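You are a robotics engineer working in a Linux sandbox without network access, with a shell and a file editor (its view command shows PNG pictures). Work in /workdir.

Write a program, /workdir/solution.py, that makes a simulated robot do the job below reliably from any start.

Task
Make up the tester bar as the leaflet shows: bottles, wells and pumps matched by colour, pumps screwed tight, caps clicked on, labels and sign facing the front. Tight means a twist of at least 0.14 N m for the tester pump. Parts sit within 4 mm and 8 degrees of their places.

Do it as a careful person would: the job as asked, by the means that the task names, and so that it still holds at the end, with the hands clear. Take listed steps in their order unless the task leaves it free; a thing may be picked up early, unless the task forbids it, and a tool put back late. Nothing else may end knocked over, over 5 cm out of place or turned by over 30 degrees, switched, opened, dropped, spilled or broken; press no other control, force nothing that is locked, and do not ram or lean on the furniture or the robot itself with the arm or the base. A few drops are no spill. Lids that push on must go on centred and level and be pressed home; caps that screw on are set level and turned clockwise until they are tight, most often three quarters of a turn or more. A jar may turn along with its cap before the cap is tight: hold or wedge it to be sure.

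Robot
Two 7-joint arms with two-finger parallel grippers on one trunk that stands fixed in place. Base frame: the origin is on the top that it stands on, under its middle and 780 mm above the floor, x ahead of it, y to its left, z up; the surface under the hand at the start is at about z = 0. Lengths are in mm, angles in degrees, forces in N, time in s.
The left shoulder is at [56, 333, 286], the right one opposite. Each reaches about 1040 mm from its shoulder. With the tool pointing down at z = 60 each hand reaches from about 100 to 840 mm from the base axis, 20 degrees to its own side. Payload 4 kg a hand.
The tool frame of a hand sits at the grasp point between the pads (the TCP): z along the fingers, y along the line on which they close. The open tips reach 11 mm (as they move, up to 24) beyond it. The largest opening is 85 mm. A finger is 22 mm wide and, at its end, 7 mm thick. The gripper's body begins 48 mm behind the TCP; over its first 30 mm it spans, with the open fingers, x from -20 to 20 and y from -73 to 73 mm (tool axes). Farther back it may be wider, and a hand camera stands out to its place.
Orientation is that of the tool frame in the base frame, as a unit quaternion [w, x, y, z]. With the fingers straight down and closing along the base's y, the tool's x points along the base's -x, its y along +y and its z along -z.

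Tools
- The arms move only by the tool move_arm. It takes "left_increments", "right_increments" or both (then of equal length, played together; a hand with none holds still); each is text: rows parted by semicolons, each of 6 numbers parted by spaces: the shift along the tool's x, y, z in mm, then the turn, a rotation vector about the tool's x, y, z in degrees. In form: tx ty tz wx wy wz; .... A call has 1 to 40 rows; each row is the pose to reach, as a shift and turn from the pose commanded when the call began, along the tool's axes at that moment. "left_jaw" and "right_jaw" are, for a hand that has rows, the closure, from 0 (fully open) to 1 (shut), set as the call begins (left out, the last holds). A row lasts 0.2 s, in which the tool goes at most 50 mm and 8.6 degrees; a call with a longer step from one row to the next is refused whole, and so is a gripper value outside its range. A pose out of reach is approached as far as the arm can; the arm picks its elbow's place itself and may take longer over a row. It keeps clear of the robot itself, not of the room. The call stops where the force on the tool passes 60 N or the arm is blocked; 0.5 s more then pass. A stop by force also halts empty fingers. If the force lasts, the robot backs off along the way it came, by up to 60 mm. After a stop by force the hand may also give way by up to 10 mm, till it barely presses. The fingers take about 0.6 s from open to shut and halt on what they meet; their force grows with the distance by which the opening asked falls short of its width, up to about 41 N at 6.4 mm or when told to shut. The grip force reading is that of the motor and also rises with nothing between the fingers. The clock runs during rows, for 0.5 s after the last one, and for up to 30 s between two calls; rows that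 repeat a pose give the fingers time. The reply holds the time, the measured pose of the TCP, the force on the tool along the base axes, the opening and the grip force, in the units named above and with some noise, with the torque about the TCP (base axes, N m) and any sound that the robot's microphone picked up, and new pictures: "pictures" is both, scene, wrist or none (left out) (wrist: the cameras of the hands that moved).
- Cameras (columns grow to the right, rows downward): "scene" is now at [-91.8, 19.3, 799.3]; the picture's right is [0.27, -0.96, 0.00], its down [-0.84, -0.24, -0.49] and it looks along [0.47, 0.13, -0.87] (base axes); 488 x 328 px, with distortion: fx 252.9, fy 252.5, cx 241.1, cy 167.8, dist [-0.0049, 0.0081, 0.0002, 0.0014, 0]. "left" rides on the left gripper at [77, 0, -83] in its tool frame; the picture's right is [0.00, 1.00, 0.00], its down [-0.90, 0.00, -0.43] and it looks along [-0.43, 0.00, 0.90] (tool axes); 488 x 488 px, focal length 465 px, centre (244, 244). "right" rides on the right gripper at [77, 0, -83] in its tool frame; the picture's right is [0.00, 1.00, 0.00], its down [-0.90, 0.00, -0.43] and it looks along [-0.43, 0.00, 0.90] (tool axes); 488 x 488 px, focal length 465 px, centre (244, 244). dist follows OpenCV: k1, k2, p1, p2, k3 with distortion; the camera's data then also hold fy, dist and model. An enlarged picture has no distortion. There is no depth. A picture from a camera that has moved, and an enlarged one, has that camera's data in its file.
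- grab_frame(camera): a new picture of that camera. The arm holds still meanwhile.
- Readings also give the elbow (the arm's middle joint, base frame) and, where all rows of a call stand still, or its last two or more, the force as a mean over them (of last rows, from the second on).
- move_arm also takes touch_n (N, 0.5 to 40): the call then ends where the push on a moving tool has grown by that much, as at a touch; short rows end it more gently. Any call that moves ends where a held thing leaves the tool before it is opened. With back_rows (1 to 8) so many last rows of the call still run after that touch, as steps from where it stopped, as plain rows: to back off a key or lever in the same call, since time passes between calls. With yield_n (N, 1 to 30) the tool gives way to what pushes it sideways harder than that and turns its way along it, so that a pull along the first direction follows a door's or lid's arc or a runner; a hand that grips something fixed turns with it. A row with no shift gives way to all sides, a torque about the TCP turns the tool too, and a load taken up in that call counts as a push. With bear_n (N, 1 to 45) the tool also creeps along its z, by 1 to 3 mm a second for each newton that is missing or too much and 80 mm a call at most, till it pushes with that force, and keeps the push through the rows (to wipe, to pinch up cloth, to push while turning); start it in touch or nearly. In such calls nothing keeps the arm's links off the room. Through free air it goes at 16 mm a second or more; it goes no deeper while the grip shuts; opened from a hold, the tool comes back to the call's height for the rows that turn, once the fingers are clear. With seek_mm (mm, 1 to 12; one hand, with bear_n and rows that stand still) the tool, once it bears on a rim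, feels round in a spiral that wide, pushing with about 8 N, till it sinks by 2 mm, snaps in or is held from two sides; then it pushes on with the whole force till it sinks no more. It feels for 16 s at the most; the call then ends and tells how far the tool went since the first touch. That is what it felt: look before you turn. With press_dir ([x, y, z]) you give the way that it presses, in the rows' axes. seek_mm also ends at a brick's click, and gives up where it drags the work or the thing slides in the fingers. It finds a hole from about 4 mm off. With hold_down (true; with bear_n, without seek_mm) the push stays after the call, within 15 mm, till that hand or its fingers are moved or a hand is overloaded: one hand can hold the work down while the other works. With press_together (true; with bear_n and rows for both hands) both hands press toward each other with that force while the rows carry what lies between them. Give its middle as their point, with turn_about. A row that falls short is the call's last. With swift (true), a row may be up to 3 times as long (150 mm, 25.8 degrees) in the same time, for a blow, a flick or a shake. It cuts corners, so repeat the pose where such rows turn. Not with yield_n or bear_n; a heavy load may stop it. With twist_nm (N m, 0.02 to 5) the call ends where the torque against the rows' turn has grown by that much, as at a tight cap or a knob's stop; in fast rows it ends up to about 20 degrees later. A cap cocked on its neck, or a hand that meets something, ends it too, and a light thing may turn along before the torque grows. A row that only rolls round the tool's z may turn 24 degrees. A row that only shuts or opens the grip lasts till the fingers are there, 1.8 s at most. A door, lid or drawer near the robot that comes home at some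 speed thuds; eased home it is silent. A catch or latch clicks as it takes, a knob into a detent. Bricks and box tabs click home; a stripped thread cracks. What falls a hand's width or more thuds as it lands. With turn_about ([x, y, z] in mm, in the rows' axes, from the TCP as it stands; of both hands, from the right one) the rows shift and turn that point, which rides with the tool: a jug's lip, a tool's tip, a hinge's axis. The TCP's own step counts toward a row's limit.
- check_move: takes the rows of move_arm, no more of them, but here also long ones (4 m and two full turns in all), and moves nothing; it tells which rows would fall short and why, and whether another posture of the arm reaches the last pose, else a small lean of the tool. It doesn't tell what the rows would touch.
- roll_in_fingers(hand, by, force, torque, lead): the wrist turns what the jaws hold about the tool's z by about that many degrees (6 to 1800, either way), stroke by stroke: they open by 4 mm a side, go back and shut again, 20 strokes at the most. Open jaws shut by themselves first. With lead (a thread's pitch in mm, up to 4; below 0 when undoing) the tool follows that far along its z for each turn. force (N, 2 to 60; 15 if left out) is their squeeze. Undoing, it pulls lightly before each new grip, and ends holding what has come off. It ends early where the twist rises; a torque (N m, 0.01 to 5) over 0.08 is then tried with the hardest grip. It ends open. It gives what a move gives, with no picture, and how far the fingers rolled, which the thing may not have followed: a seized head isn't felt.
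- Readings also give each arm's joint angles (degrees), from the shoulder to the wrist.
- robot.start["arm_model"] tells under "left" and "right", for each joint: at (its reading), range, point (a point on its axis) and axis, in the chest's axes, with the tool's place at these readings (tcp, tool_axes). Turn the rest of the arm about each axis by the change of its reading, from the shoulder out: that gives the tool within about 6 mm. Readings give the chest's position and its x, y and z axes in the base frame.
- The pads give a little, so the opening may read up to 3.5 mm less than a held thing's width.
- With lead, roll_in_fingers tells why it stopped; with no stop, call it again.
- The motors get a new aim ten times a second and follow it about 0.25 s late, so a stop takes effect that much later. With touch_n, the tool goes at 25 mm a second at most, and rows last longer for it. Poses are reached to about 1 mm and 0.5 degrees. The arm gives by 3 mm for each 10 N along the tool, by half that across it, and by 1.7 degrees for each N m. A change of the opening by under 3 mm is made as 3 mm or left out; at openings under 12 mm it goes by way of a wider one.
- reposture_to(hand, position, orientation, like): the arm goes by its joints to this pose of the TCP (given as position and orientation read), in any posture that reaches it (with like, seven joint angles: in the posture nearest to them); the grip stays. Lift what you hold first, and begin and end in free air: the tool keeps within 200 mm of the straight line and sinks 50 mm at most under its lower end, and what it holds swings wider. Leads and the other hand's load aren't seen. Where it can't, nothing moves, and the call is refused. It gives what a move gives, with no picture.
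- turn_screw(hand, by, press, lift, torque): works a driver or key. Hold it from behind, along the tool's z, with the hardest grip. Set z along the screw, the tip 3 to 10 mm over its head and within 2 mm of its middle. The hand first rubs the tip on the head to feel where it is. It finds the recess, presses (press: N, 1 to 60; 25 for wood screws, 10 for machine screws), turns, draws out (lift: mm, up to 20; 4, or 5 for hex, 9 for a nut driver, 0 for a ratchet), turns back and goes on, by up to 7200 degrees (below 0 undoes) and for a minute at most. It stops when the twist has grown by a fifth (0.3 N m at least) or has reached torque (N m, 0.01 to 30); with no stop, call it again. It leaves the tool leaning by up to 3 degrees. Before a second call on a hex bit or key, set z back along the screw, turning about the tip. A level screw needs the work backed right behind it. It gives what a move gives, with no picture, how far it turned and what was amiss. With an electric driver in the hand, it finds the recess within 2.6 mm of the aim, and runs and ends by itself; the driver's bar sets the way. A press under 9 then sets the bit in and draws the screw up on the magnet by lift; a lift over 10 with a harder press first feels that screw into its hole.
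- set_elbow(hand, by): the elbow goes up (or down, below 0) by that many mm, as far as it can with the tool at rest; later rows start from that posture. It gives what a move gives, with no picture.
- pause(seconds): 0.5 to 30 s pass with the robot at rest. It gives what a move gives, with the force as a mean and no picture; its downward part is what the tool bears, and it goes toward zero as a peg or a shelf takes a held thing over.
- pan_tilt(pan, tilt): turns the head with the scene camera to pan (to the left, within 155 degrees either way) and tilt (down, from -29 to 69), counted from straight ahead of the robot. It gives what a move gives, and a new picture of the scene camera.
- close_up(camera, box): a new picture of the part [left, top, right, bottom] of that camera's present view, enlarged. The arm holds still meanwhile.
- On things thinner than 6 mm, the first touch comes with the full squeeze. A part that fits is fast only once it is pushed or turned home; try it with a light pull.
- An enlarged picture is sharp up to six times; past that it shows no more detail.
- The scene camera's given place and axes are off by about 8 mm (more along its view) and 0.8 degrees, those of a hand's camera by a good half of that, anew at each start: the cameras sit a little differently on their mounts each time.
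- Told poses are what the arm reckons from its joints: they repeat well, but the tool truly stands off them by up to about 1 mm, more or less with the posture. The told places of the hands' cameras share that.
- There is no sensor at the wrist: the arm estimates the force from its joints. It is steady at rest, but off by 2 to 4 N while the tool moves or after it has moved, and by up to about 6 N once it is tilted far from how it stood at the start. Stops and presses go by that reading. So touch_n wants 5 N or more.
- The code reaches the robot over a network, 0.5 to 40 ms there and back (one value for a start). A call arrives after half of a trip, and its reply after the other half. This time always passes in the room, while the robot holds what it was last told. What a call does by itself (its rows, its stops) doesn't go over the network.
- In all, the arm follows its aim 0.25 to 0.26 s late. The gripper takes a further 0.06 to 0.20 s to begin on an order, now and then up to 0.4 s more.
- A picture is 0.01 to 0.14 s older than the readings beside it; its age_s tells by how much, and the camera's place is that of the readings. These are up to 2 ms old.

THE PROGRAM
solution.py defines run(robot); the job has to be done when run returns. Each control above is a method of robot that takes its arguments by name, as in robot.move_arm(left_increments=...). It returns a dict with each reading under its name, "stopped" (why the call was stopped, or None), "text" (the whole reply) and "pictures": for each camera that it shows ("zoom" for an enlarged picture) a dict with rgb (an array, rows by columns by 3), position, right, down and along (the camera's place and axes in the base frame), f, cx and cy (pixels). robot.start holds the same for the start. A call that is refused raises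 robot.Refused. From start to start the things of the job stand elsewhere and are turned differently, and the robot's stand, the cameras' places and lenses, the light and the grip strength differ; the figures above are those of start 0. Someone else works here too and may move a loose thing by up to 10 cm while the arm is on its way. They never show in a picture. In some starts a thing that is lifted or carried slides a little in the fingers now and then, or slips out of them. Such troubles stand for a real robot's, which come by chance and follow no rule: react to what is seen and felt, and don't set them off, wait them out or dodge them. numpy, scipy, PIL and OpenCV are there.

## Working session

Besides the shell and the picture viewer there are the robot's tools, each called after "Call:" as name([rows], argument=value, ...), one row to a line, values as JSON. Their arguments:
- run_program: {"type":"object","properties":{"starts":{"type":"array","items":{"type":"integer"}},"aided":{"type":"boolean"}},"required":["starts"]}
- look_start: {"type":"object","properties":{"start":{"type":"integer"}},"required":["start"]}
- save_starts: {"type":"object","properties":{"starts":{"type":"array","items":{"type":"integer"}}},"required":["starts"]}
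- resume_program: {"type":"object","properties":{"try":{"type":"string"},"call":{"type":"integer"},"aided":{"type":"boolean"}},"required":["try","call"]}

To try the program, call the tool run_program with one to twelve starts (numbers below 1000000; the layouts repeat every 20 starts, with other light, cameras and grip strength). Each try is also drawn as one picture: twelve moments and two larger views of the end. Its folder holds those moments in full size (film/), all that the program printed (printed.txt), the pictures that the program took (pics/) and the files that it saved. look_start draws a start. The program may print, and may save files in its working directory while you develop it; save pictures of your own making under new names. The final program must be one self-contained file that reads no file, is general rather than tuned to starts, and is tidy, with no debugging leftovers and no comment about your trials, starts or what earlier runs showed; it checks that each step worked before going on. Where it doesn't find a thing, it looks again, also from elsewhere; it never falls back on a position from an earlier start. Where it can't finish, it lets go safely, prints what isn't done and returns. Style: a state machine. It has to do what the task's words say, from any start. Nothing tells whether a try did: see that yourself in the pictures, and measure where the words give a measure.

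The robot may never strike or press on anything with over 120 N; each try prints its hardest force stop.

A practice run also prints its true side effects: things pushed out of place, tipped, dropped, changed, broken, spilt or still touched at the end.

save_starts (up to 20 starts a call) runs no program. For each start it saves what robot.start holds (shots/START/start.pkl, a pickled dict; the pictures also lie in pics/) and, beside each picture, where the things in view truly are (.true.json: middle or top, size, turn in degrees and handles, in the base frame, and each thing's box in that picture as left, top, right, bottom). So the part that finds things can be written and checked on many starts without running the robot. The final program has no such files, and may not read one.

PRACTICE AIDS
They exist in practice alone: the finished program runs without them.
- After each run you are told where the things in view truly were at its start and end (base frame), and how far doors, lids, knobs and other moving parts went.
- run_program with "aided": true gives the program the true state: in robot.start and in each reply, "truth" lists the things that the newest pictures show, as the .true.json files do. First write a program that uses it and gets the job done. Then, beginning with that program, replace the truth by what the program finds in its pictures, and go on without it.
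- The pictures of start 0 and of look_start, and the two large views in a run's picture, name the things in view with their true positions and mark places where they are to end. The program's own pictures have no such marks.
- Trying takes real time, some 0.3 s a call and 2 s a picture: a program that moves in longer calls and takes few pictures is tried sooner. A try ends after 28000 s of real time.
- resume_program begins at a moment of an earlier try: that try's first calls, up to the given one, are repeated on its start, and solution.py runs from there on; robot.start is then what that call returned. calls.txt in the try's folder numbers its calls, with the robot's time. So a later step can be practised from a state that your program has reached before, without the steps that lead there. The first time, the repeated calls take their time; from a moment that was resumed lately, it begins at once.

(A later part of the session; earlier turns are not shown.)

```bash
cd /workdir && cat src/p5*.py src/p6*.py
```

```text
# ---------------------------------------------------------------- what is where

MAT = 8.0
WELL_FLOOR = MAT + BAR_HEIGHT - WELL_DEPTH
RACK = MAT + TUBE_LENGTH + 5
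SURE, PLAUSIBLE = 0.56, 0.45
# log(red / green) and log(green / blue) of the wells, in the order of COLOURS
WELL_CHROMA = np.array([[0.14, 0.3], [0.56, 0.5], [0.24, 0.8], [-0.6, 0.6]])


def well_place(index):
    return shift(y=(index - 1.5) * WELL_PITCH)


WELL_PIECES = [(WELL, 'tinted', well_place(index)) for index in range(4)]


def balance_white(view):
    """Takes the camera's cast from the lightest part of a view, which is the bar's board or the leaflet."""
    pixels = view.rgb[view.fingers == 0]
    pixels = pixels[pixels.max(1) < 250]
    lightest = pixels[pixels.min(1) >= np.percentile(pixels.min(1), 90)]
    view.arm.white = np.median(lightest / lightest[:, 1:2], 0).astype(np.float32)


def find_bar(view):
    """The bar's pose from four wells in a row, or None. Its x points to the front, its origin is on the wells' floor."""
    matches = [match(view, WELL, 'tinted', pixel, [WELL_FLOOR])
               for pixel in seeds(view, 'tinted', WELL_FLOOR + WELL_DEPTH, (200, 3500))[:20]]
    wells = [pose[:3, 3] for quality, pose in matches if quality > PLAUSIBLE]
    best = (20.0, None)
    for left, right in itertools.permutations(wells, 2):
        misfit = abs(np.linalg.norm(left - right) - 3 * WELL_PITCH) / 2
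        misfit += sum(min(np.linalg.norm(left + (right - left) * share - well) for well in wells) for share in (1 / 3, 2 / 3))
        if left[1] > right[1] and misfit < best[0]:
            best = misfit, shift(*(left + right) / 2) @ turn(z=heading(left - right) + 90)
    return best[1]


def well_colours(view, bar):
    rim = oval(WELL_DEPTH, 19.5, 27.5, OVAL)
    chroma = np.array([np.median(sample(view.chroma(), view.project(apply(bar @ well_place(index), rim))), 0)
                       for index in range(4)])
    order = min(itertools.permutations(range(4)), key=lambda order: ((chroma - WELL_CHROMA[list(order)]) ** 2).sum())
    return [COLOURS[index] for index in order]


def collar_colour(views, pose):
    points = apply(pose, np.vstack([oval(18, 12.5, 12.5), oval(12, 14, 14)]))
    votes = {colour: sum(sample(view.likeness(colour), view.project(points)).mean() for view in views) for colour in COLOURS}
    votes['brown'] *= 0.6
    return max(votes, key=votes.get)


def print_evidence(view, part, pose):
    """From -1 for a plain face to 1 for a printed one, on the front of a part at a pose."""
    pixels = view.project(apply(pose, part.kind.face))
    pixels = pixels[view.shows(pixels)]
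    if len(pixels) < 0.4 * len(part.kind.face):
        return 0.0
    return 1 - 2 * float(sample(view.likeness(part.colour), pixels).mean())


def hollow_evidence(view, pose):
    """From -1 for a closed end to 1 for an open one, at the foot of a cap at a pose: a wall's end shows as a ring."""
    rings = np.array([view.project(apply(pose, oval(0, radius, radius))) for radius in np.arange(9.0, 12.1, 0.25)])
    light = np.log(sample(view.rgb[..., 1], rings) + 8)
    steps = (light[4:] - light[:-4]).max(0)
    return float(np.clip(np.median(steps) / 0.07 - 1, -1, 1))


def on_mat(view, shape, pose):
    """Whether a view shows the blue-grey mat around a thing."""
    covered = view.hidden
    view.cover([(shape, pose)])
    pixels = view.project(apply(shift(*apply(pose, shape.middle)[:2]), stack(*((MAT, size, size) for size in (20, 30, 40)))))
    shown, view.hidden = view.shows(pixels), covered
    red, blue = sample(view.chroma(), pixels).T
    return (shown & (abs(red + 0.12) < 0.1) & (abs(blue) < 0.15)).sum() > 0.3 * shown.sum()


def lowest(shape, pose):
    return min(apply(pose, corners)[:, 2].min() for corners, _ in shape.solids)


class World:
    """What is known of the bar, the parts and the things around them."""

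    def __init__(self, arms):
        self.arms = arms
        self.bar, self.leaflet, self.colours = None, None, None
        self.parts = [Part(kind, colour) for kind in (BOTTLES, PUMPS) for colour in COLOURS]
        self.parts += [Part(CAPS, 'blue') for _ in range(4)] + [Part(SIGNS, 'red')]
        self.rack, self.clutter = [], []

    def known(self, without=None):
        return [part for part in self.parts if part.pose is not None and part is not without]

    def blocks(self, without=None, floor=MAT):
        blocks = [block(np.eye(4), -100, floor, 3000, 3000)] + self.rack
        blocks += [block(shift(-55), 0, 200, 55, 55, 55), block(shift(-90), 0, 900, 55, 55, 55)]
        for arm in self.arms:
            blocks += [block(shift(*arm.shoulder[:2]), 0, 250, 56, 56, 56), block(shift(*arm.shoulder[:2]), 250, 700, 63, 63, 63)]
        if self.bar is None:
            return blocks + [block(np.eye(4), 0, 275, 3000, 3000)]
        shelf, wall = (self.bar @ shift(-behind - 200, 0, -WELL_FLOOR) for behind in (270, 400))
        blocks += [block(self.bar @ shift(17), -30, 0, 51, 161), block(shelf, 0, 280, 200, 1500), block(wall, 0, 1500, 200, 1500)]
        blocks += SLOT.blocks_at(self.bar @ shift(SLOT_AHEAD))
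        for _, _, place in WELL_PIECES:
            blocks += WELL.blocks_at(self.bar @ place)
        easel, width = (self.bar @ shift(-55, 0, -WELL_FLOOR), 330) if self.leaflet is None else (self.leaflet, 213)
        blocks += [block(easel @ LEAFLET_LEAN @ shift(-12), 0, 307, 14, width), block(easel @ shift(-165), 0, 266, 30, width),
                   block(easel @ shift(-110), 0, 60, 80, width)]
        for part in self.known(without):
            blocks += part.shape.blocks_at(part.pose)
        return blocks

    def margins(self):
        """Room for what isn't known: beyond the kit's ends, and around the places where bottles were lost from sight."""
        spots = [part.last_seen for part in self.parts if part.kind is BOTTLES and part.pose is None and part.last_seen is not None]
        ends = [] if self.bar is None else [self.bar @ shift(0, along, -WELL_FLOOR) for along in (-720, 870)]
        return ([block(shift(*spot[:2]), 0, MAT + BOTTLE_HEIGHT, 130, 130, 130) for spot in spots]
                + [block(end, 0, 100, 600, 300) for end in ends])

    def lane(self, start, goal, ahead):
        """Corners for a load's way between two points that runs `ahead` of the wells and keeps off the leaflet."""
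        legs, sides = [], []
        for depth, along, _ in apply(inverse(self.bar), [start, goal]):
            sides.append(int(np.sign(along) * (abs(along) > 195)))
            legs.append([(-20, 230 * sides[-1])] * bool(sides[-1] and depth < -20) + [(ahead, np.clip(along, -190, 190))])
        return [apply(self.bar, [*corner, 0])[:2] for corner in legs[0] + legs[1][::-1] if sides[0] != sides[1]]

    def locate_leaflet(self, views):
        """Seeks the leaflet behind the bar. Until it is found, a wide space there counts as taken."""
        def support(pose):
            outlines = [Outline(view, LEAFLET, None, pose, spacing=8.0) for view in views]
            return sum(len(outline.points) * np.dot([1, 1, -1], outline.agreement(np.zeros((1, 2))))[0]
                       for outline in outlines if len(outline.points))

        pose = self.bar @ shift(-70, 0, -WELL_FLOOR)
        pose = max((pose @ shift(x) @ turn(z=yaw) for x in range(-60, 36, 3) for yaw in range(-8, 9)), key=support)
        pose = max((pose @ shift(y=y) for y in range(-130, 130, 2)), key=support)
        pose = fit([(LEAFLET, None, np.eye(4))], pose, (pose, (5, 5, 0, 0, 0, 2)), views, 4.0)
        if np.mean(sorted(merit(view, LEAFLET, None, pose) for view in views)[-3:]) > PLAUSIBLE:
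            self.leaflet = pose

    def note_clutter(self, view):
        """Coloured things that are no parts are kept clear of, where there is a choice."""
        self.hide_known(view)
        mask = cv2.morphologyEx(((view.likeness('tinted') > 0.5) & (view.hidden == 0)).astype(np.uint8),
                                cv2.MORPH_OPEN, np.ones((15, 15)))
        for contour in cv2.findContours(mask, cv2.RETR_EXTERNAL, cv2.CHAIN_APPROX_SIMPLE)[0]:
            corners = np.array([view.on_level(pixel, 45)[:2] for pixel in contour[:, 0]], np.float32)
            middle, size, angle = cv2.minAreaRect(corners)
            if size[0] * size[1] > 700:
                self.clutter.append(block(shift(*middle) @ turn(z=angle), 0, 80, size[0] / 2, size[1] / 2))

    def hide_known(self, view):
        things = [(part.shape, part.pose) for part in self.known()]
        view.cover(things + ([] if self.leaflet is None else [(LEAFLET, self.leaflet)]))

    def hide_nearer(self, view, point, without=()):
        """Leaves out of a view the parts that stand between the camera and a point."""
        eye = view.camera[:3, 3]
        view.cover([(part.shape, part.pose) for part in self.known() if part not in without
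                    and np.linalg.norm(part.middle - eye) < np.linalg.norm(point - eye) + 15])

    def in_sight(self, part, view):
        """Whether enough of a part's outline is in a view to judge it."""
        self.hide_nearer(view, part.middle, [part])
        if not view.shows(view.project(part.middle[None]), 30)[0]:
            return False
        shown = len(Outline(view, part.shape, part.paint, part.pose).points)
        view.hidden = np.zeros_like(view.hidden)
        whole = len(Outline(view, part.shape, part.paint, part.pose).points)
        self.hide_nearer(view, part.middle, [part])
        return shown > 0.6 * whole

    def refine(self, part, height_slack):
        """Fits a part to the views that show it; one that is near the mat, the table or the rack rests on it."""
        free = fit(part.pieces, part.pose, resting_slack(part.shape, part.pose, 2, height_slack), part.views, 1.8)
        foot = free[2, 3] if slant(free) < 5 else lowest(part.shape, free)
        ray = apply(free, part.shape.middle) - part.views[-1].camera[:3, 3]
        options = []
        for level, bonus in ((MAT, 0.3 * on_mat(part.views[-1], part.shape, free)), (0.0, 0.03), (RACK, 0.0)):
            if abs(level - foot) < 12:
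                pose = shift(*ray * (level - foot) / ray[2]) @ free
                pose = fit(part.pieces, pose, resting_slack(part.shape, pose, 3, 0), part.views, 1.8)
                options.append((bonus + np.mean([merit(view, part.shape, part.paint, pose) for view in part.views]), pose))
        part.pose = max(options, key=lambda option: option[0], default=(0, free))[1]

    def confirm(self, part, view):
        """Whether a view shows a loose part about where it was; its pose is then brought up to date."""
        self.hide_nearer(view, part.middle, [part])
        pose = fit(part.pieces, part.pose, resting_slack(part.shape, part.pose, 4, 0), [view], 2.0, 6.0)
        if merit(view, part.shape, part.paint, pose) < PLAUSIBLE:
            return False
        distance, angle = difference(pose, part.pose)
        earlier = [old for old in part.views if old.arm is view.arm and distance < 2.5 and angle < 8]
        part.pose, part.views = pose, earlier[-2:] + [view]
        self.refine(part, 1.5 if earlier else 0)
        return True

    def candidates(self, kind, views):
        """What looks like a missing part of a kind in each of two views: (merit, part)."""
        colours = {part.colour for part in self.parts if part.kind is kind and part.pose is None}
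        paints = ['white'] * (kind is PUMPS) + sorted(colours)
        levels = [MAT, WELL_FLOOR + kind.seat] + [RACK] * (kind in (PUMPS, CAPS))
        found = []
        for view, other in (views, views[::-1]):
            self.hide_known(view)
            starts = [(paint, pixel) for paint in paints for pixel in seeds(view, paint, 90 if kind in (PUMPS, CAPS) else 35, kind.patch)[:8]]
            view.hidden, other.hidden = view.fingers, other.fingers
            for colour, pixel in starts:
                part = Part(kind, colour, views=list(views))
                quality, part.pose = match(view, part.shape, part.paint, pixel, levels)
                if quality < PLAUSIBLE or any(np.linalg.norm(part.middle - twin.middle) < 12 for _, twin in found):
                    continue
                ray = part.middle - view.camera[:3, 3]
                slid = [shift(*ray * rise / ray[2]) @ part.pose for rise in np.arange(-12, 26, 2.0)]
                part.pose = max(slid, key=lambda pose: Outline(other, part.shape, part.paint, pose).merit(np.zeros((1, 2)))[0])
                self.refine(part, 5)
                merits = [merit(each, part.shape, part.paint, part.pose) for each in views]
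                if min(merits) > PLAUSIBLE and np.mean(merits) > SURE:
                    part.colour = collar_colour(views, part.pose) if kind is PUMPS else colour
                    found.append((np.mean(merits), part))
        return found

    def identify(self, pairs):
        """Gives the missing parts the poses at which pairs of views show them."""
        for kind in STEPS:
            if all(part.pose is not None for part in self.parts if part.kind is kind):
                continue
            found = [entry for views in pairs for entry in self.candidates(kind, views)]
            for _, seen in sorted(found, key=lambda entry: -entry[0]):
                missing = [part for part in self.parts if part.pose is None and (part.kind, part.colour) == (kind, seen.colour)]
                if missing and all(np.linalg.norm(part.middle - seen.middle) > 15 for part in self.known()):
                    missing[0].pose, missing[0].views, missing[0].oriented = seen.pose, seen.views, False
                    if kind is PUMPS and slant(seen.pose) < 5 and abs(seen.pose[2, 3] - RACK) < 12:
                        self.rack.append(block(shift(*seen.pose[:2, 3]), 0, min(seen.pose[2, 3], RACK), 38, 38))


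# ---------------------------------------------------------------- choosing grips

LEANS = (0, 8, 15, 22, 30, 37, 45, 53, 60, 75, 90, 105, 120, 135, 150, 165, 180)
HOVER = 75.0
PICK_GAP, RELEASE_GAP = 16.0, 9.0
STROKES = (120.0, 60.0)


@dataclass
class Plan:
    cost: float
    arm: Arm
    grip: Grip
    hold: np.ndarray            # the tool in the part's frame
    target: np.ndarray = None   # where the part goes
    final: bool = True          # False if it is only set down on the way


def hold_on(shape, grip, lean):
    """The tool's pose in a part's frame. Leaning, it takes a small part with less of the pads, to keep their corners up."""
    back = 14 if lean == 0 or not shape.round else 16 if abs(lean) < 10 else 19
    return shift(0, grip.along, grip.height) @ downward(grip.side, lean) @ shift(z=-back)


class Planner:
    """Weighs poses of the hands against the arms' reach and the things around, with one part left out."""

    def __init__(self, world, active, part=None, failures=()):
        self.world, self.active, self.part, self.failures = world, active, part, failures
        floor = MAT if part is None or part.pose is None else min(MAT, lowest(part.shape, part.pose))
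        self.solid = Obstacles(world.blocks(part, floor))
        self.doubtful = Obstacles(world.clutter) if world.clutter else None
        self.hands = {}

    def cost_at(self, arm, tool, opening, lift=0.0):
        """What speaks against a pose that is reached from `lift` above; infinite if it can't be."""
        leeway = arm.leeway(tool)
        if leeway >= 0 and lift:
            leeway = min(leeway, arm.leeway(raised(tool, lift)))
        if leeway < 0:
            return math.inf
        if opening not in self.hands:
            balls = hand_balls(opening)
            self.hands[opening] = balls[balls[:, 2] > -15], balls[balls[:, 2] <= -15]
        tips, rest = self.hands[opening]
        tip_gap, gap = self.solid.clearance(tool, tips), self.solid.clearance(tool, rest)
        if tip_gap < 1.0 or gap < 2.0:
            return math.inf
        cost = 5 * math.exp(-tip_gap / 3) + 22 * math.exp(-gap / 7) + 6 * math.exp(-leeway / 3)
        if self.doubtful:
            cost += 25 * math.exp(-max(self.doubtful.clearance(tool, rest), -8) / 8)
        for failed_arm, pose in self.failures:
            distance, angle = difference(pose, tool)
            cost += 30 * (failed_arm is arm and distance < 25 and angle < 25)
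        return cost

    def switch_cost(self, arm):
        return 0.0 if arm is self.active else 8.0

    def best_pose(self, options, opening):
        """The best of (penalty, arm, pose) for an empty hand: (arm, pose)."""
        costs = [penalty + self.switch_cost(arm) + self.cost_at(arm, pose, opening) for penalty, arm, pose in options]
        if min(costs) == math.inf:
            raise Trouble('no hand gets there')
        return options[int(np.argmin(costs))][1:]

    def placing(self, plan, targets, lift):
        """The best of the part's (penalty, target) for a plan's hold: (cost, target)."""
        best = (math.inf, None)
        for penalty, target in targets:
            tool = target @ plan.hold
            cost = penalty + 0.2 * (180 - slant(tool))
            if slant(tool) > 120 and cost < best[0]:
                cost += self.cost_at(plan.arm, tool, plan.grip.width + RELEASE_GAP, lift)
                best = (cost, target) if cost < best[0] else best
        return best

    def transfer(self, pose, targets, final):
        """The best way for one hand to take the part from a pose to one of some (penalty, target), or None."""
        kind, best = self.part.kind, None
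        lift = max(HOVER, kind.entry + 35) if final else HOVER
        pick_lift = TUBE_LENGTH + 30 if kind is PUMPS and slant(pose) < 45 else HOVER
        groups = [kind.grips] if kind.shape.round else [[grip] for grip in kind.grips if grip.exact or not final]
        for size in LEANS:
            if final and (size > kind.most_lean or best and 0.4 * size > best.cost):
                break
            for lean, arm, grips in itertools.product({size, -size}, self.world.arms, groups):
                picks = []
                for grip in grips:
                    hold = hold_on(kind.shape, grip, lean)
                    tool = pose @ hold
                    if slant(tool) > 120 and abs(tool[2, 1]) < 0.45:
                        cost = grip.penalty + 0.2 * (180 - slant(tool)) + 40 * abs(tool[2, 1]) + self.switch_cost(arm)
                        picks.append(Plan(cost + self.cost_at(arm, tool, grip.width + PICK_GAP, pick_lift), arm, grip, hold, final=final))
                plan = min(picks, key=lambda pick: pick.cost, default=None)
                if plan is not None and plan.cost < (best.cost if best else math.inf):
                    cost, plan.target = self.placing(plan, targets, lift)
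                    plan.cost += cost
                    best = plan if plan.cost < (best.cost if best else math.inf) else best
        return best

    def resting_places(self):
        """Poses for setting the part down on the free mat beyond the bar's inner end."""
        shape, bar = self.part.shape, self.world.bar
        spots = [apply(bar, [ahead, along, MAT - WELL_FLOOR]) for along in (280, 260, 300, 240, 320) for ahead in (15, 0, 35)]
        probe = np.array([[0, 0, 30.0, 0]])
        things = Obstacles(self.world.blocks(self.part, -100) + self.world.clutter)
        spot = max(spots, key=lambda place: min(things.clearance(shift(*place), probe), 95))
        rests = shape.rests[1:] if self.part.kind is PUMPS else shape.rests[:1] if self.part.kind is SIGNS else shape.rests
        poses = [shift(*spot) @ turn(z=heading(bar[:2, 0]) + yaw) @ rest for rest in rests
                 for yaw in ([0] if shape.round and slant(rest) == 0 else (0, 180, 90, 270, 45, 225))]
        return [pose for pose in poses if things.clearance(pose, shape.balls) > 8]

    def spun(self, pose):
        """The poses that are as good as a given one."""
        return [pose @ turn(z=yaw) for yaw in ALL_ROUND] if self.part.shape.round else [pose]

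    def route(self, goal, stops):
        """The first transfer that brings the part to its goal with so many stops on the mat, or None."""
        targets, final, places = [(0.0, pose) for pose in self.spun(goal)], True, self.resting_places() if stops else []
        for _ in range(stops):
            onward = [(self.transfer(place, targets, final), place) for place in places]
            targets = [(plan.cost + 10, pose) for plan, place in onward if plan for pose in self.spun(place)]
            final, places = False, [place for plan, place in onward if plan is None]
        return self.transfer(self.part.pose, targets, final) if targets else None

    def screwing(self, pose):
        """A plan for a clockwise stroke about a pump's axis, and the stroke's length."""
        best = (Plan(math.inf, None, None, None), 0)
        for size, stroke in itertools.product(LEANS[:6], STROKES):
            for lean, arm, grip in itertools.product({size, -size}, self.world.arms, PUMPS.grips):
                cost = 0.6 * size + (STROKES[0] - stroke) / 6 + self.switch_cost(arm)
                if cost > best[0].cost:
                    continue
                hold = hold_on(PUMP, grip, lean)
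                tools = [pose @ turn(z=-angle) @ hold for angle in np.arange(0, stroke + 1, 20)]
                if min(arm.leeway(raised(tool, -THREAD_TRAVEL)) for tool in tools) >= 0:
                    rolls = [arm.angles_for(tool)[6] for tool in tools]
                    cost += max(self.cost_at(arm, tool, grip.width + PICK_GAP, HOVER) for tool in tools)
                    cost += abs(rolls[0] - arm.angles[6]) / 200
                    if np.ptp(rolls) < 180 and cost < best[0].cost:
                        best = Plan(cost, arm, grip, hold), stroke
        if best[0].arm is None:
            raise Trouble('no hand can turn the pump')
        return best
```

```bash
cd /workdir && sed -n 1,330p src/p7*.py
```

```text
# ---------------------------------------------------------------- the job

class State(enum.Enum):
    START = enum.auto()
    SURVEY = enum.auto()
    CHOOSE = enum.auto()
    PICK = enum.auto()
    CARRY = enum.auto()
    SEAT = enum.auto()
    RELEASE = enum.auto()
    SCREW = enum.auto()
    PRESS = enum.auto()
    CHECK = enum.auto()
    RECOVER = enum.auto()
    REVIEW = enum.auto()
    FINISH = enum.auto()
    END = enum.auto()


@dataclass(eq=False)
class Task:
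    """One part to be put in its place on the bar; `well` is None for the sign."""
    kind: Kind
    well: int = None
    part: Part = None      # once it is in its place
    done: bool = False
    troubles: int = 0


BAR_SPOTS = ((290, 230), (290, 0), (290, 450), (430, 230), (290, -230))
PART_SPOTS = ((320, -210), (320, 550), (250, 30), (220, 290), (250, -450), (200, 750), (470, -50), (80, 100), (80, -130),
              (470, -400), (470, 700))
POKES = ((0, 0), (1, 0), (-1, 0), (0.5, 0.8), (-0.5, -0.8), (-0.5, 0.8), (0.5, -0.8), (2, 0), (-2, 0))
WIDE_POKES = ((3, 0), (-3, 0), (1.5, 0.8), (-1.5, -0.8), (-1.5, 0.8), (1.5, -0.8), (0, 1.7), (0, -1.7), (4, 0), (-4, 0))
MOST_TROUBLES = 8
TOUCH = 7.0
TIGHT_TWIST = 0.28


class Job:
    def __init__(self, robot):
        self.robot = robot
        self.arms = [Arm(robot, 'right'), Arm(robot, 'left')]
        self.arm = self.arms[1]
        self.world = World(self.arms)
        self.bars = {}
        self.tasks = [Task(kind, well) for kind in STEPS[:3] for well in range(4)] + [Task(SIGNS)]
        self.task = self.part = self.plan = None
        self.holding = False
        self.failures, self.offsets, self.troubles, self.seatings = [], {}, 0, 0

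    def run(self):
        state = State.START
        while state is not State.END:
            try:
                state = getattr(self, state.name.lower())()
            except (Trouble, self.robot.Refused) as trouble:
                print('%s: %s' % (state.name.lower(), trouble))
                self.troubles += 1
                state = State.END if state is State.FINISH else State.FINISH if self.troubles > 60 else State.RECOVER
        missing = [self.name(task) for task in self.tasks if not task.done]
        print('Not done: ' + ', '.join(missing) if missing else 'The tester bar is made up.')

    # ---- helpers

    def name(self, task):
        colours = self.world.colours
        return task.kind.name if task.well is None else '%s of the %s well' % (
            task.kind.name, colours[task.well] if colours else 'number %d' % (task.well + 1))

    def planner(self, part=None):
        return Planner(self.world, self.arm, part, self.failures)

    def below(self, task):
        """The tasks at the same well that come before a task."""
        return [other for other in self.tasks[:self.tasks.index(task)] if other.well == task.well]

    def goal(self, task):
        bar = self.bars.get(self.arm, self.world.bar)
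        if task.kind is SIGNS:
            return bar @ shift(SLOT_AHEAD)
        if task.kind is BOTTLES:
            return bar @ well_place(task.well)
        return shift(*self.below(task)[-1].part.pose[:2, 3], bar[2, 3] + task.kind.seat)

    def travel(self, goal):
        """Moves the hand to a pose; with a load it goes slowly and stays low over the counter."""
        arm, world, carried = self.arm, self.world, self.part if self.holding else None
        obstacles, balls = Obstacles(world.blocks(carried) + world.clutter + world.margins()), hand_balls(arm.opening)
        if carried:
            load = carried.shape.balls
            balls = np.vstack([balls, np.c_[apply(inverse(self.plan.hold), load[:, :3]), load[:, 3] + 3]])
            for ahead in (0,) if carried.kind is BOTTLES else (SLOT_AHEAD, 0):
                way = arm.low_way(goal, world.lane(arm.pose[:3, 3], goal[:3, 3], ahead), obstacles, balls)
                if way:
                    self.probe('way', ahead=ahead, top=round(max(pose[2, 3] for pose in way)))
                    arm.go(way[0], pace=25)
                    arm.go(*way, pace=25)
                    arm.go(goal, goal, pace=20)
                    return
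        arm.travel(goal, obstacles, balls)

    def park(self):
        arm = self.arm
        self.travel(shift(*arm.shoulder[:2] + [110, 380 * arm.sign], 380) @ downward(40 * arm.sign))

    def use(self, arm):
        """One arm works at a time, while the other waits at its own side."""
        if arm is not self.arm:
            self.park()
            self.arm = arm

    def picture(self):
        self.arm.move(self.arm.pose, rest=0)
        return View(self.arm, self.robot.grab_frame(camera=self.arm.side)['pictures'][self.arm.side])

    def look_from(self, options):
        """A view from the best of (penalty, arm, pose)."""
        arm, pose = self.planner().best_pose(options, FULL_OPENING)
        self.use(arm)
        self.travel(pose)
        if arm.opening < 80:
            arm.set_opening(FULL_OPENING)
        return self.picture()

    def look_at(self, point, distance, slope=0.0, sides=ALL_ROUND, arms=None):
        """A view of a point from one of some sides, which may be given with penalties."""
        options = []
        for arm, side, nearer in itertools.product(arms or self.arms, sides, (0, 50)):
            pose = arm.view_pose(point, side, distance - nearer, slope)
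            angles = arm.angles_for(pose)
            if angles is not None:
                penalty = sides[side] if isinstance(sides, dict) else 0.0
                options.append((penalty + nearer / 5 + abs(angles - arm.angles).sum() / 100, arm, pose))
        if not options:
            raise Trouble('no camera gets there')
        return self.look_from(options)

    def look_twice(self, point, arms=None):
        first = self.look_at(point, 480, arms=arms)
        return first, self.look_at(point, 440, 20, arms=[self.arm])

    def calibrate(self):
        """Finds the bar with the working arm's camera, and from views of it how that camera sits on its hand."""
        arm, world = self.arm, self.world
        for spot in BAR_SPOTS if world.bar is None else [world.bar[:2, 3] + [20, 0]] * 2:
            overview = self.look_at((*spot, 0), 530, arms=[arm])
            balance_white(overview)
            bar = find_bar(overview)
            if bar is not None:
                break
        else:
            raise Trouble('the tester bar is not in sight')
        world.bar = bar if world.bar is None else world.bar
        rim = shift(*apply(bar @ well_place(3), [0, 0, WELL_DEPTH]))
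        outward = heading(rim[:2, 3] - arm.shoulder[:2])
        views = [overview]
        for side, lean, distance in ((90, 0, 80), (90, 25, 110), (-90, -25, 110), (-90, 0, 80)):
            options = [(abs(extra) / 5 + farther / 5, arm, rim @ downward(outward + side + extra, lean) @ shift(z=-distance - farther))
                       for extra in (0, -25, 25, -50, 50) for farther in (0, 30, 60, 100)]
            views.append(self.look_from(options))
        for search in (16, 5, 5, 0):
            bar = shift(*bar[:2, 3], WELL_FLOOR) @ turn(z=heading(bar[:2, 0]))
            bar = fit(WELL_PIECES, bar, (bar, (10, 10, 1, 0, 0, 3)), views, 1.5, search, calibrate=True)
        if min(merit(view, WELL, 'tinted', bar @ well_place(3)) for view in views) < PLAUSIBLE:
            raise Trouble('the views of the bar disagree')
        world.bar = self.bars[arm] = bar
        world.colours = well_colours(overview, bar)
        return overview

    def search(self, parts):
        """Looks for parts where they were last seen, and then all over the counter, until they are found."""
        near = [part.last_seen[:2] for part in parts if part.pose is None and part.last_seen is not None]
        spots = sorted(PART_SPOTS, key=lambda spot: np.linalg.norm(spot - near[0])) if near else PART_SPOTS
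        for spot in near + list(spots):
            if all(part.pose is not None for part in parts):
                return
            try:
                views = self.look_twice((*spot, 20))
            except Trouble:
                continue
            self.recheck(views[0])
            self.world.identify([views])

    def recheck(self, view):
        """Brings the loose parts in a view up to date; tells which of them it has judged."""
        judged = [part for part in self.world.known() if part.loose and self.world.in_sight(part, view)]
        for part in judged:
            if not self.world.confirm(part, view):
                part.lose(part.middle)
        return judged

    def orient(self, part):
        """Makes out a part's printed face or a cap's open end, looking at one side and, in doubt, at the other."""
        if part.kind is PUMPS:
            return
        flip = shift(z=34) @ turn(y=180) if part.kind is CAPS else turn(z=180)
        sides, evidence = [part.pose, part.pose @ flip], 0.0
        while sides and abs(evidence) < 0.75:
            fronts = [-pose[:3, 2] if part.kind is CAPS else pose[:3, 0] for pose in sides]
            fronts = [front for front in fronts if front[2] > -0.5]
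            if not fronts:
                break
            level = abs(fronts[0][2]) < 0.5
            around = {heading(front) + extra: abs(extra) / 4 for front in fronts for extra in (0, -15, 15, -30, 30)}
            distance, slope = (240, 36) if part.kind is CAPS else (330, 30)
            view = self.look_at(part.middle, distance, slope * level, around if level else ALL_ROUND)
            self.world.confirm(part, view)
            eye = apply(inverse(part.pose), view.camera[:3, 3]) - part.shape.middle
            facing = (-eye[2] if part.kind is CAPS else eye[0]) > 0
            pose = part.pose if facing else part.pose @ flip
            if part.kind is CAPS:
                near = self.enlarged(view, pose[:3, 3], 30)
                seen = fit(part.pieces, part.pose, resting_slack(CAP, part.pose, 1, 0), [near], 1.0)
                found = hollow_evidence(near, seen if facing else seen @ flip)
            else:
                found = print_evidence(view, part, pose)
            evidence += found if facing else -found
            sides = [side for side in sides if difference(side, pose)[1] > 90]
        if evidence < 0:
            part.pose = part.pose @ flip
        part.oriented = True

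    def enlarged(self, view, point, half_width):
        pixel, half = view.project(point), half_width * view.scale(point)
        box = np.clip(np.r_[pixel - half, pixel + half], 0, view.rgb.shape[0]).astype(int).tolist()
        return View(self.arm, self.robot.close_up(camera=self.arm.side, box=box)['pictures']['zoom'])

    def in_fingers(self):
        return self.arm.opening > self.part.kind.shut_to + 2

    def must_hold(self):
        if not self.in_fingers():
            raise Trouble('the %s is not in the fingers' % self.part)

    def grip_in(self, view):
        """Corrects the hold by what a view shows of the part in the fingers. Tells whether it had slid."""
        part, pads = self.part, view.tool @ shift(z=14)
        expected = view.tool @ inverse(self.plan.hold)
        view.cover([])

        def judged(slide, slack, reach):
            pose = fit(part.pieces, raised(expected, -slide), slack, [view], reach)
            return merit(view, part.shape, part.paint, pose), pose

        firm, near = judged(0, (pads, (0.5, 0.2, 0.4, 0.1, 0.3, 0.5)), 1.5)
        slack = (pads, (2, 0.2, 2, 0.1, 3 * (part.kind is PUMPS), 0)) if part.shape.round else (np.eye(4), (0, 0, 2, 0, 0, 0))
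        loose, far = max((judged(slide, slack, 2.5) for slide in range(0, 30, 4)), key=lambda entry: entry[0])
        slid = loose > firm + (0.05 if self.seatings else 0.1)
        part.pose = far if slid else near if part.shape.round else expected
        self.probe('grip', expected=expected, seen=part.pose, view=view, firm=firm, loose=loose)
        self.plan.hold = inverse(part.pose) @ view.tool
        return slid

    def target_in(self, view):
        """Corrects the target by what a view shows of the place, beside the part in the fingers."""
        task, goal = self.task, self.goal(self.task)
        under = [other.part for other in self.below(task)]
        self.world.hide_nearer(view, goal[:3, 3], under)
        if under:
            pieces = [(part.shape, part.paint, inverse(goal) @ part.pose) for part in under[-1:]]
        else:
            pieces = [(shape, paint, inverse(goal) @ self.bars[self.arm] @ place) for shape, paint, place in WELL_PIECES]
            pieces = pieces if task.kind is BOTTLES else [(SLOT, 'white', np.eye(4))]
        slack = (1.5, 1.5, 0, 0, 0, 0) if task.kind is not SIGNS else (0.5, 0.5, 0, 0, 0, 0)
        seen = fit(pieces, goal, (goal, slack), [view], 1.5, 0 if task.kind is SIGNS else 3)
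        self.probe('target', goal=goal, seen=seen, view=view, pieces=pieces)
        if max(merit(view, shape, paint, seen @ place) for shape, paint, place in pieces) > PLAUSIBLE:
            self.plan.target[:3, 3] = seen[:3, 3]

    def probe(self, tag, **values):
        pass

    def let_go(self):
        arm = self.arm
        arm.set_opening(self.plan.grip.width + RELEASE_GAP)
        self.holding = False
        arm.move(raised(arm.pose, 15), pace=8)
        arm.move(arm.lifted_to(arm.pose, arm.pose[2, 3] + HOVER - 15), rest=1)

    def push(self, forces):
        """Presses down on a cap, each time harder, until it is heard to click."""
        for force in forces:
            if not self.arm.snapped:
                reply = self.arm.move(raised(self.arm.pose, -5 - 0.35 * force), pace=2, touch_n=force)
                self.probe('push', reply=reply, force=force)

    def in_place(self, task, pose):
        distance, angle = difference(self.goal(task), pose)
        return distance < 5.5 and (slant(pose) if task.kind.shape.round else angle) < 6

    def adopt(self):
        """Counts the part as being in its place, and tells what is left to do with it."""
        self.task.part, self.part.loose = self.part, False
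        if self.part.kind is PUMPS:
            return State.SCREW
        return State.PRESS if self.part.kind is CAPS and not self.arm.snapped else self.complete()

    def complete(self):
        self.task.done, self.arm.snapped = True, False
        print('%s: done' % self.name(self.task))
        return State.CHOOSE

    # ---- states

    def start(self):
        for arm in self.arms:
            arm.move(raised(arm.pose, max(380 - arm.pose[2, 3], 0)), opening=FULL_OPENING)
            angles = arm.angles_for(arm.pose)
            angles[6] = np.clip(angles[6], -150, 150)
            arm.swing_to(arm.pose_at(angles))
        return State.SURVEY

    def survey(self):
        world, overviews, pairs = self.world, [], []
        for arm, spot in zip(self.arms, PART_SPOTS):
            self.use(arm)
            overviews.append(self.calibrate())
            pairs.append(self.look_twice((*spot, 20), [arm]))
        world.locate_leaflet(overviews + [view for pair in pairs for view in pair])
        world.identify(pairs)
        for view, _ in pairs:
            world.note_clutter(view)
        return State.CHOOSE

    def choose(self):
        """Takes up the leaflet's next step: looks over its parts afresh and picks the one that is easiest to get."""
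        self.task = None
```

```bash
cd /workdir && sed -n 331,600p src/p7*.py; cat dev/wrap.py
```

```text
        ready = [task for task in self.tasks if not task.done and task.troubles < MOST_TROUBLES
                 and all(other.done for other in self.below(task))]
        if not ready:
            return State.REVIEW
        tasks = [task for task in ready if task.kind is ready[0].kind]
        self.task = tasks[0]
        for task in tasks:
            if task.part:
                self.task, self.part = task, task.part
                return State.SCREW if task.kind is PUMPS else State.PRESS
        pairs = [(task, part) for task in tasks for part in self.world.parts if part.kind is task.kind and part.loose
                 and (part.kind in (CAPS, SIGNS) or part.colour == self.world.colours[task.well])]
        parts = list(dict.fromkeys(part for _, part in pairs))
        unseen = [part for part in parts if part.pose is not None]
        while unseen:
            group = [part.middle for part in unseen if np.linalg.norm(part.middle - unseen[0].middle) < 160]
            judged = self.recheck(self.look_at(np.mean(group, 0), 380))
            unseen = [part for part in unseen[1:] if part not in judged]
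        self.search(parts)
        for part in parts:
            if part.pose is not None and not part.oriented:
                self.orient(part)
        pairs = [(task, part) for task, part in pairs if part.pose is not None]
        for task, part in pairs:
            if self.in_place(task, part.pose):
                self.task, self.part = task, part
                return self.adopt()
        best = None
        for stops in range(3):
            for task, part in pairs:
                plan = self.planner(part).route(self.goal(task), stops) if part.kind is not CAPS or task is tasks[0] else None
                if plan and (best is None or plan.cost < best.cost):
                    best, self.task, self.part = plan, task, part
            if best and best.cost < 50 * (stops + 1):
                break
        if best is None:
            for task in tasks:
                task.troubles += 2
            raise Trouble('no %s can be got for its place' % self.task.kind.name)
        self.plan = best
        return State.PICK

    def pick(self):
        part, plan = self.part, self.plan
        self.use(plan.arm)
        arm = self.arm
        self.failures.append((arm, part.pose @ plan.hold))
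        self.travel(raised(part.pose @ plan.hold, HOVER))
        arm.set_opening(plan.grip.width + PICK_GAP)
        before = part.pose
        if not self.world.confirm(part, self.picture()) or difference(before, part.pose)[1] > 15:
            self.failures.pop()
            part.lose(part.middle)
            raise Trouble('the %s is no longer where it was' % part)
        tool = part.pose @ plan.hold
        arm.move(raised(tool, HOVER - 10))
        arm.move(raised(tool, 6), pace=5, touch_n=TOUCH)
        if arm.pose[2, 3] > tool[2, 3] + 9:
            raise Trouble('the hand met something on its way to the %s' % part)
        arm.move(tool, pace=3, rest=1)
        arm.settle(tool)
        held = inverse(arm.pose) @ part.pose
        arm.set_opening(part.kind.shut_to)
        self.probe('closed')
        if not plan.grip.width - 3.8 < arm.opening < plan.grip.width + 2.5:
            raise Trouble('the fingers did not close well on the %s' % part)
        plan.hold = inverse(shift(y=-apply(held, [0, plan.grip.along, plan.grip.height])[1]) @ held)
        self.holding, self.seatings, arm.snapped = True, 0, False
        self.failures.pop()
        arm.move(raised(arm.pose, 20), pace=5)
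        self.must_hold()
        return State.CARRY

    def carry(self):
        """Brings the part over its target and looks at both, the pump a second time from closer."""
        arm, plan, kind = self.arm, self.plan, self.part.kind
        heights = [kind.entry * plan.final + 28] + [34.0] * (kind is PUMPS and plan.final)
        for height in heights:
            for _ in range(3):
                over = raised(plan.target @ plan.hold, height)
                if arm.leeway(over) < -2:
                    raise Trouble('the target is out of reach with this hold')
                if np.linalg.norm((arm.pose - over)[:2, 3]) > 20 or difference(arm.pose, over)[1] > 12:
                    self.travel(over)
                else:
                    arm.move(over, pace=6, rest=1, touch_n=TOUCH)
                self.must_hold()
                view = self.picture()
                slid = self.grip_in(view)
                if plan.final:
                    self.target_in(view)
                if not slid:
                    break
            aim = plan.target @ plan.hold
            arm.settle(raised(aim, arm.pose[2, 3] - aim[2, 3]))
        return State.SEAT

    def seat(self):
        """Lowers the part until it touches; where it catches on a rim, tries again a little to the side."""
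        arm, plan, kind = self.arm, self.plan, self.part.kind
        aim = plan.target @ plan.hold
        sideways = turn(z=heading(aim[:2, 1]) + 90)
        height = arm.pose[2, 3] - aim[2, 3]
        pokes = [np.array(poke) * kind.play for poke in POKES + WIDE_POKES * bool(self.seatings)]
        pokes.sort(key=lambda poke: np.linalg.norm(poke - 0.7 * plan.final * self.offsets.get((arm, kind), 0)))
        self.seatings += 1
        for poke in pokes:
            goal = shift(*apply(sideways, [*poke, 0])) @ aim
            arm.settle(raised(goal, height))
            reply = arm.move(raised(goal, -8), pace=3, touch_n=TOUCH)
            self.must_hold()
            gap = arm.pose[2, 3] - aim[2, 3]
            self.probe('poke', poke=poke, gap=gap, reply=reply, goal=goal)
            if not plan.final:
                return State.RELEASE
            if gap < kind.leftover:
                self.offsets[arm, kind] = poke
                return State.RELEASE
            height = gap + 4
        if self.seatings >= (3 if kind is PUMPS else 2):
            raise Trouble('the %s does not go into its place' % self.part)
        arm.move(raised(arm.pose, 15), pace=8)
        return State.CARRY

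    def release(self):
        arm, part, plan = self.arm, self.part, self.plan
        part.pose, part.views = shift(*(arm.pose @ inverse(plan.hold))[:2, 3] - plan.target[:2, 3]) @ plan.target, []
        if plan.final and part.kind is CAPS:
            self.push((20, 28))
        self.let_go()
        return State.CHECK if plan.final else State.CHOOSE

    def check(self):
        """Looks whether the part stands in its place, once the fingers are off it; in doubt also from elsewhere."""
        task, part, placed = self.task, self.part, self.part.pose
        tips = (0, 16, -16) if part.kind is SIGNS else (0,)
        for slope in (None, 0, 25):
            view = self.picture() if slope is None else self.look_at(part.middle, 300, slope)
            self.world.hide_nearer(view, part.middle, [part] + [other.part for other in self.below(task)])
            frame, spreads = resting_slack(part.shape, placed, 2, 0)
            guesses = [fit(part.pieces, placed @ turn(y=tip), (frame, np.add(spreads, [0, 0, 0, 0, 2 * (part.kind is SIGNS), 0])),
                           [view], 2.0, 4.0) for tip in tips]
            quality, seen = max(((merit(view, part.shape, part.paint, guess), guess) for guess in guesses), key=lambda entry: entry[0])
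            self.probe('check', seen=seen, view=view, quality=quality, distance=difference(self.goal(task), seen)[0], angle=difference(self.goal(task), seen)[1])
            if quality > PLAUSIBLE and self.in_place(task, seen):
                part.pose = seen
                return self.adopt()
        if quality > PLAUSIBLE:
            part.pose = seen
        else:
            part.lose(part.middle)
        raise Trouble('the %s is not in its place' % part)

    def screw(self):
        """Turns the pump clockwise, stroke by stroke, until the twist that it holds is well over the one asked for."""
        task, part = self.task, self.part
        seated = shift(*part.pose[:2, 3], self.goal(task)[2, 3])
        self.plan, stroke = self.planner(part).screwing(seated)
        arm, hold, width = self.plan.arm, self.plan.hold, self.plan.grip.width
        self.use(arm)
        self.failures.append((arm, seated @ hold))
        self.travel(raised(seated @ hold, HOVER))
        arm.set_opening(width + PICK_GAP)
        view = self.picture()
        view.cover([])
        part.pose = fit(part.pieces, part.pose, resting_slack(PUMP, part.pose, 2, 0), [view], 2.0, 4.0)
        seated[:2, 3] = part.pose[:2, 3]

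        def tool_at(angle, turned):
            return raised(seated @ turn(z=-angle) @ hold, -min(THREAD_PITCH * turned / 360, THREAD_TRAVEL))

        turned = 360 * (seated[2, 3] - part.pose[2, 3]) / THREAD_PITCH
        arm.move(raised(tool_at(0, turned), 6), pace=5, touch_n=TOUCH)
        if arm.pose[2, 3] > tool_at(0, turned)[2, 3] + 9:
            raise Trouble('the hand met something on its way to the %s' % part)
        for _ in range(int(1320 / stroke)):
            arm.move(tool_at(0, turned), rest=1)
            arm.settle(tool_at(0, turned))
            arm.set_opening(0)
            self.must_hold()
            start = arm.pose
            reply = arm.play([tool_at(angle, turned + angle) for angle in np.arange(6, stroke + 1, 6)], twist_nm=TIGHT_TWIST)
            tight = False
            if reply['stopped']:
                self.probe('stroke', reply=reply, turned=turned + difference(start, arm.pose)[1], twist=arm.torque[2])
                axis = shift(*seated[:3, 3])
                reply = arm.play([axis @ turn(z=-angle) @ inverse(axis) @ arm.pose for angle in np.arange(1, 11)], twist_nm=TIGHT_TWIST)
                tight = bool(reply['stopped'])
                self.probe('text', text=reply['stopped'])
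            angle = difference(start, arm.pose)[1]
            turned += angle
            part.pose = raised(seated, -min(THREAD_PITCH * turned / 360, THREAD_TRAVEL))
            arm.set_opening(width + RELEASE_GAP)
            self.probe('stroke', reply=reply, turned=turned, twist=arm.torque[2])
            if tight and turned > 270:
                self.let_go()
                self.failures.pop()
                part.pose = raised(seated, -THREAD_TRAVEL)
                return self.complete()
            arm.play([tool_at(back, turned) for back in np.linspace(angle, 0, 2 + int(angle / 8))[1:]])
        raise Trouble('the %s does not get tight' % part)

    def press(self):
        """Presses a cap home with the shut fingertips."""
        task, part = self.task, self.part
        top = shift(*part.pose[:2, 3], self.goal(task)[2, 3] + 34)
        options = [(0.4 * abs(lean), arm, top @ downward(side, lean) @ shift(-9 * np.sign(lean), 0, -finger_reach(0)))
                   for arm in self.arms for side in ALL_ROUND for lean in (0, 10, -10, 20, -20)]
        arm, tool = self.planner(part).best_pose(options, 0.0)
        self.use(arm)
        self.travel(raised(tool, 25))
        arm.set_opening(0)
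        arm.move(raised(tool, -4), pace=3, touch_n=TOUCH)
        arm.snapped = False
        self.push((30, 40))
        arm.move(raised(tool, 40), pace=10)
        if not arm.snapped:
            raise Trouble('the cap does not click on')
        return self.complete()

    def recover(self):
        """Frees the hand after a trouble: a part still in it is set down, one that has gone is sought again."""
        arm, part = self.arm, self.part
        if self.task:
            self.task.troubles += 1
        if self.holding:
            arm.set_opening(part.kind.shut_to)
            self.holding = self.in_fingers()
            if self.holding:
                self.put_down()
            else:
                part.lose(arm.pose[:3, 3])
        if arm.opening < 60:
            arm.set_opening(arm.opening + 12)
        arm.move(arm.lifted_to(arm.pose, arm.pose[2, 3] + HOVER), pace=12)
        return State.CHOOSE if len(self.bars) == 2 else State.SURVEY if self.troubles < 3 else State.FINISH

    def put_down(self):
        """Sets the part in the fingers down on the free mat, as it hangs."""
        arm, part, plan = self.arm, self.part, self.plan
        part.pose = arm.pose @ inverse(plan.hold)
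        planner = self.planner(part)
        places = [(difference(pose, part.pose)[1] / 10, pose) for place in planner.resting_places() for pose in planner.spun(place)]
        _, place = planner.placing(plan, places, HOVER)
        if place is not None:
            self.travel(raised(place @ plan.hold, 35))
            arm.move(raised(place @ plan.hold, -10), pace=4, touch_n=TOUCH)
        where = arm.pose[:3, 3]
        self.let_go()
        part.lose(where)

    def review(self):
        return State.FINISH

    def finish(self):
        if self.holding:
            self.put_down()
        self.park()
        return State.END


def run(robot):
    Job(robot).run()


# ======== development wrapper
import pickle, time, traceback, re
np.set_printoptions(suppress=True, precision=1, linewidth=200)
LOG = open('log.txt', 'w')
T0 = time.process_time()
DUMP = []
def log(*a):
    print(*a, file=LOG, flush=True)
class Spy:
    def __init__(s, robot):
        s._r = robot; s.start = robot.start; s.Refused = robot.Refused; s.n = 0; s.clock = 0; s.truth = []; s.pics = 0
    def __getattr__(s, name):
        f = getattr(s._r, name)
        def g(**k):
            try: r = f(**k)
            except s._r.Refused as e:
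                log('   REFUSED', name, str(e)[:150]); raise
            s.n += 1; s.clock = r.get('clock', s.clock)
            if r.get('pictures'): s.truth = r.get('truth', []); s.pics += 1; s.last_pic = list(r['pictures'].values())[0]
            st = r.get('stopped'); h = re.search(r'heard[^\n]*', r['text'])
            if (st and 'touch_n' not in k and 'twist_nm' not in k) or h: log('   #%d' % s.n, name, 'STOP' if st else '', str(st or '')[:70] if 'touch_n' not in k else '', h.group(0)[:60] if h else '', 'L', r['left_position'], 'R', r['right_position']) if st and 'snap' not in r['text'] else log('   #%d' % s.n, h.group(0)[:60] if h else '')
            return r
        return g
def shot(job, tag, view, things):
    im = np.clip(view.rgb * 1.15, 0, 255).astype(np.uint8)[:, :, ::-1].copy()
    for sh, c, p in things:
        for u in Outline(view, sh, c, p).pixels - .5: cv2.circle(im, (int(u[0] * 16), int(u[1] * 16)), 8, (255, 0, 255), -1, cv2.LINE_AA, 4)
    cv2.imwrite('d%04d_%s.jpg' % (job.robot.n, tag), im)
def keep(job, tag, view, **more):
    a = view.arm
    with open('data.pkl', 'ab') as f:
        pickle.dump(dict(tag=tag, n=job.robot.n, png=cv2.imencode('.png', job.robot.last_pic['rgb'])[1], pic={k: x for k, x in job.robot.last_pic.items() if k != 'rgb'}, side=a.side,
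                         pose=view.tool, opening=a.opening, mount=a.mount.copy(), white=a.white.copy(), truth=job.robot.truth, **more), f)
NAMES = dict(bottle='tester bottle', pump='tester pump', cap='dust cap', sign='tester sign')
def true_of(job, p, pose, frame):
    mid = apply(pose, [0, 0, dict(bottle=58, pump=-19.2, cap=17, sign=21)[p.kind.name]])
    ts = [t for t in job.robot.truth or [] if t['name'] == NAMES[p.kind.name]]
    if not ts: return ''
    t = min(ts, key=lambda t: np.linalg.norm(t['centre'] - mid))
    return 'TRUE %s tilt %s' % ((t['centre'] - mid) @ frame[:3, :3], t['tilt'])
def probe(self, tag, **v):
    a, p = self.arm, self.part; pre = '  #%d %s' % (self.robot.n, tag)
    if tag == 'grip':
        pads = v['view'].tool @ shift(z=14)
        log(pre, as_step(inverse(pads) @ v['seen'] @ inverse(v['expected']) @ pads), 'm %.2f>%.2f' % (v['firm'], v['loose']), 'open', a.opening, true_of(self, p, v['expected'], pads))
        keep(self, tag, v['view'], kind=p.kind.name, colour=p.colour, expected=v['expected'], seen=v['seen'], goal=self.plan.target.copy(), final=self.plan.final)
    elif tag == 'target':
        log(pre, v['seen'][:2, 3] - v['goal'][:2, 3], 'm %.2f' % max(merit(v['view'], s, c, v['seen'] @ q) for s, c, q in v['pieces']))
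        h = v['view'].hidden; v['view'].hidden = v['view'].fingers
        shot(self, tag, v['view'], [(s, c, v['seen'] @ q) for s, c, q in v['pieces']] + [(p.shape, p.paint, p.pose)])
    elif tag == 'poke': log(pre, v['poke'], 'gap %.1f' % v['gap'], 'lat', a.pose[:2, 3] - v['goal'][:2, 3], 'F', a.force, 'touch' if v['reply']['stopped'] else 'NO TOUCH')
    elif tag == 'push': log(pre, 'z %.1f' % (a.pose @ inverse(self.plan.hold))[2, 3], v['force'], 'F', a.force, a.snapped)
    elif tag == 'closed': log(pre, 'open', a.opening, 'F', a.force)
    elif tag == 'check':
        log(pre, 'm %.2f d %.1f a %.1f' % (v['quality'], v['distance'], v['angle'])); shot(self, tag, v['view'], [(p.shape, p.paint, v['seen'])])
    elif tag == 'stroke': log(pre, '%.0f tw %.2f' % (v['turned'], v['twist']), 'F', np.array(v['reply'][a.side + '_contact_force']), 'STOP' if v['reply']['stopped'] else '')
    elif tag != 'text': log(pre, *v.values())
Job.probe = probe
def traced(name):
    f = getattr(Job, name)
    def g(self):
        extra = ''
        if name == 'pick':
            P = self.plan; t = self.part.pose @ P.hold; u = P.target @ P.hold
            extra = '%s %s at %s slant %.0f w%.2f cost %.0f lean %.0f/%.0f side %.0f/%.0f %s well %s' % (P.arm.side, self.part, self.part.middle, slant(self.part.pose), P.grip.width + P.grip.height / 100, P.cost, 180 - slant(t), 180 - slant(u), heading(t[:2, 0]), heading(u[:2, 0]), 'final' if P.final else 'STAGE', self.task.well)
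        if name in ('pick', 'recover', 'screw', 'press', 'survey', 'review', 'finish'): log('#%d t=%.0f cpu=%.0f %s %s' % (self.robot.n, self.robot.clock, time.process_time() - T0, name.upper(), extra))
        try: r = f(self)
        except Trouble as e:
            log('TROUBLE #%d' % self.robot.n, name, e); raise
        if name == 'survey':
            for arm in self.arms: log(' ', arm.side, 'mount', arm.mount, 'bar', self.bars[arm][:3, 3], '%.1f' % heading(self.bars[arm][:2, 0]))
            log(' ', self.world.colours, 'leaflet', None if self.world.leaflet is None else apply(self.world.leaflet, [-97, 0, 0]), 'clutter', [(inverse(b[0])[:2, 3].round().tolist(), np.round(b[1][:2]).tolist()) for b in self.world.clutter])
            log(' ', ' | '.join('%s %s' % (q, None if q.pose is None else q.middle) for q in self.world.parts))
        return r
    setattr(Job, name, g)
for s_ in State:
    if s_ is not State.END: traced(s_.name.lower())
def spy_on(name):
    f = globals()[name]
    def g(*a):
        r = f(*a); log('  ', name, '%.2f' % r)
        if name == 'hollow_evidence': cv2.imwrite('h%d_%.2f.jpg' % (time.process_time() * 10, r), a[0].rgb[:, :, ::-1].astype(np.uint8))
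        return r
    globals()[name] = g
spy_on('print_evidence'); spy_on('hollow_evidence')
def print(*a, file=None, **k):
    __builtins__['print'](*a, file=LOG, flush=True) if isinstance(__builtins__, dict) else __builtins__.print(*a, file=LOG, flush=True)
def run(robot):
    job = Job(Spy(robot))
    try: job.run()
    except Exception:
        log(traceback.format_exc()); raise
    log('END calls %d pics %d t=%.0f' % (job.robot.n, job.robot.pics, job.robot.clock), [job.name(t) for t in job.tasks if not t.done])
```

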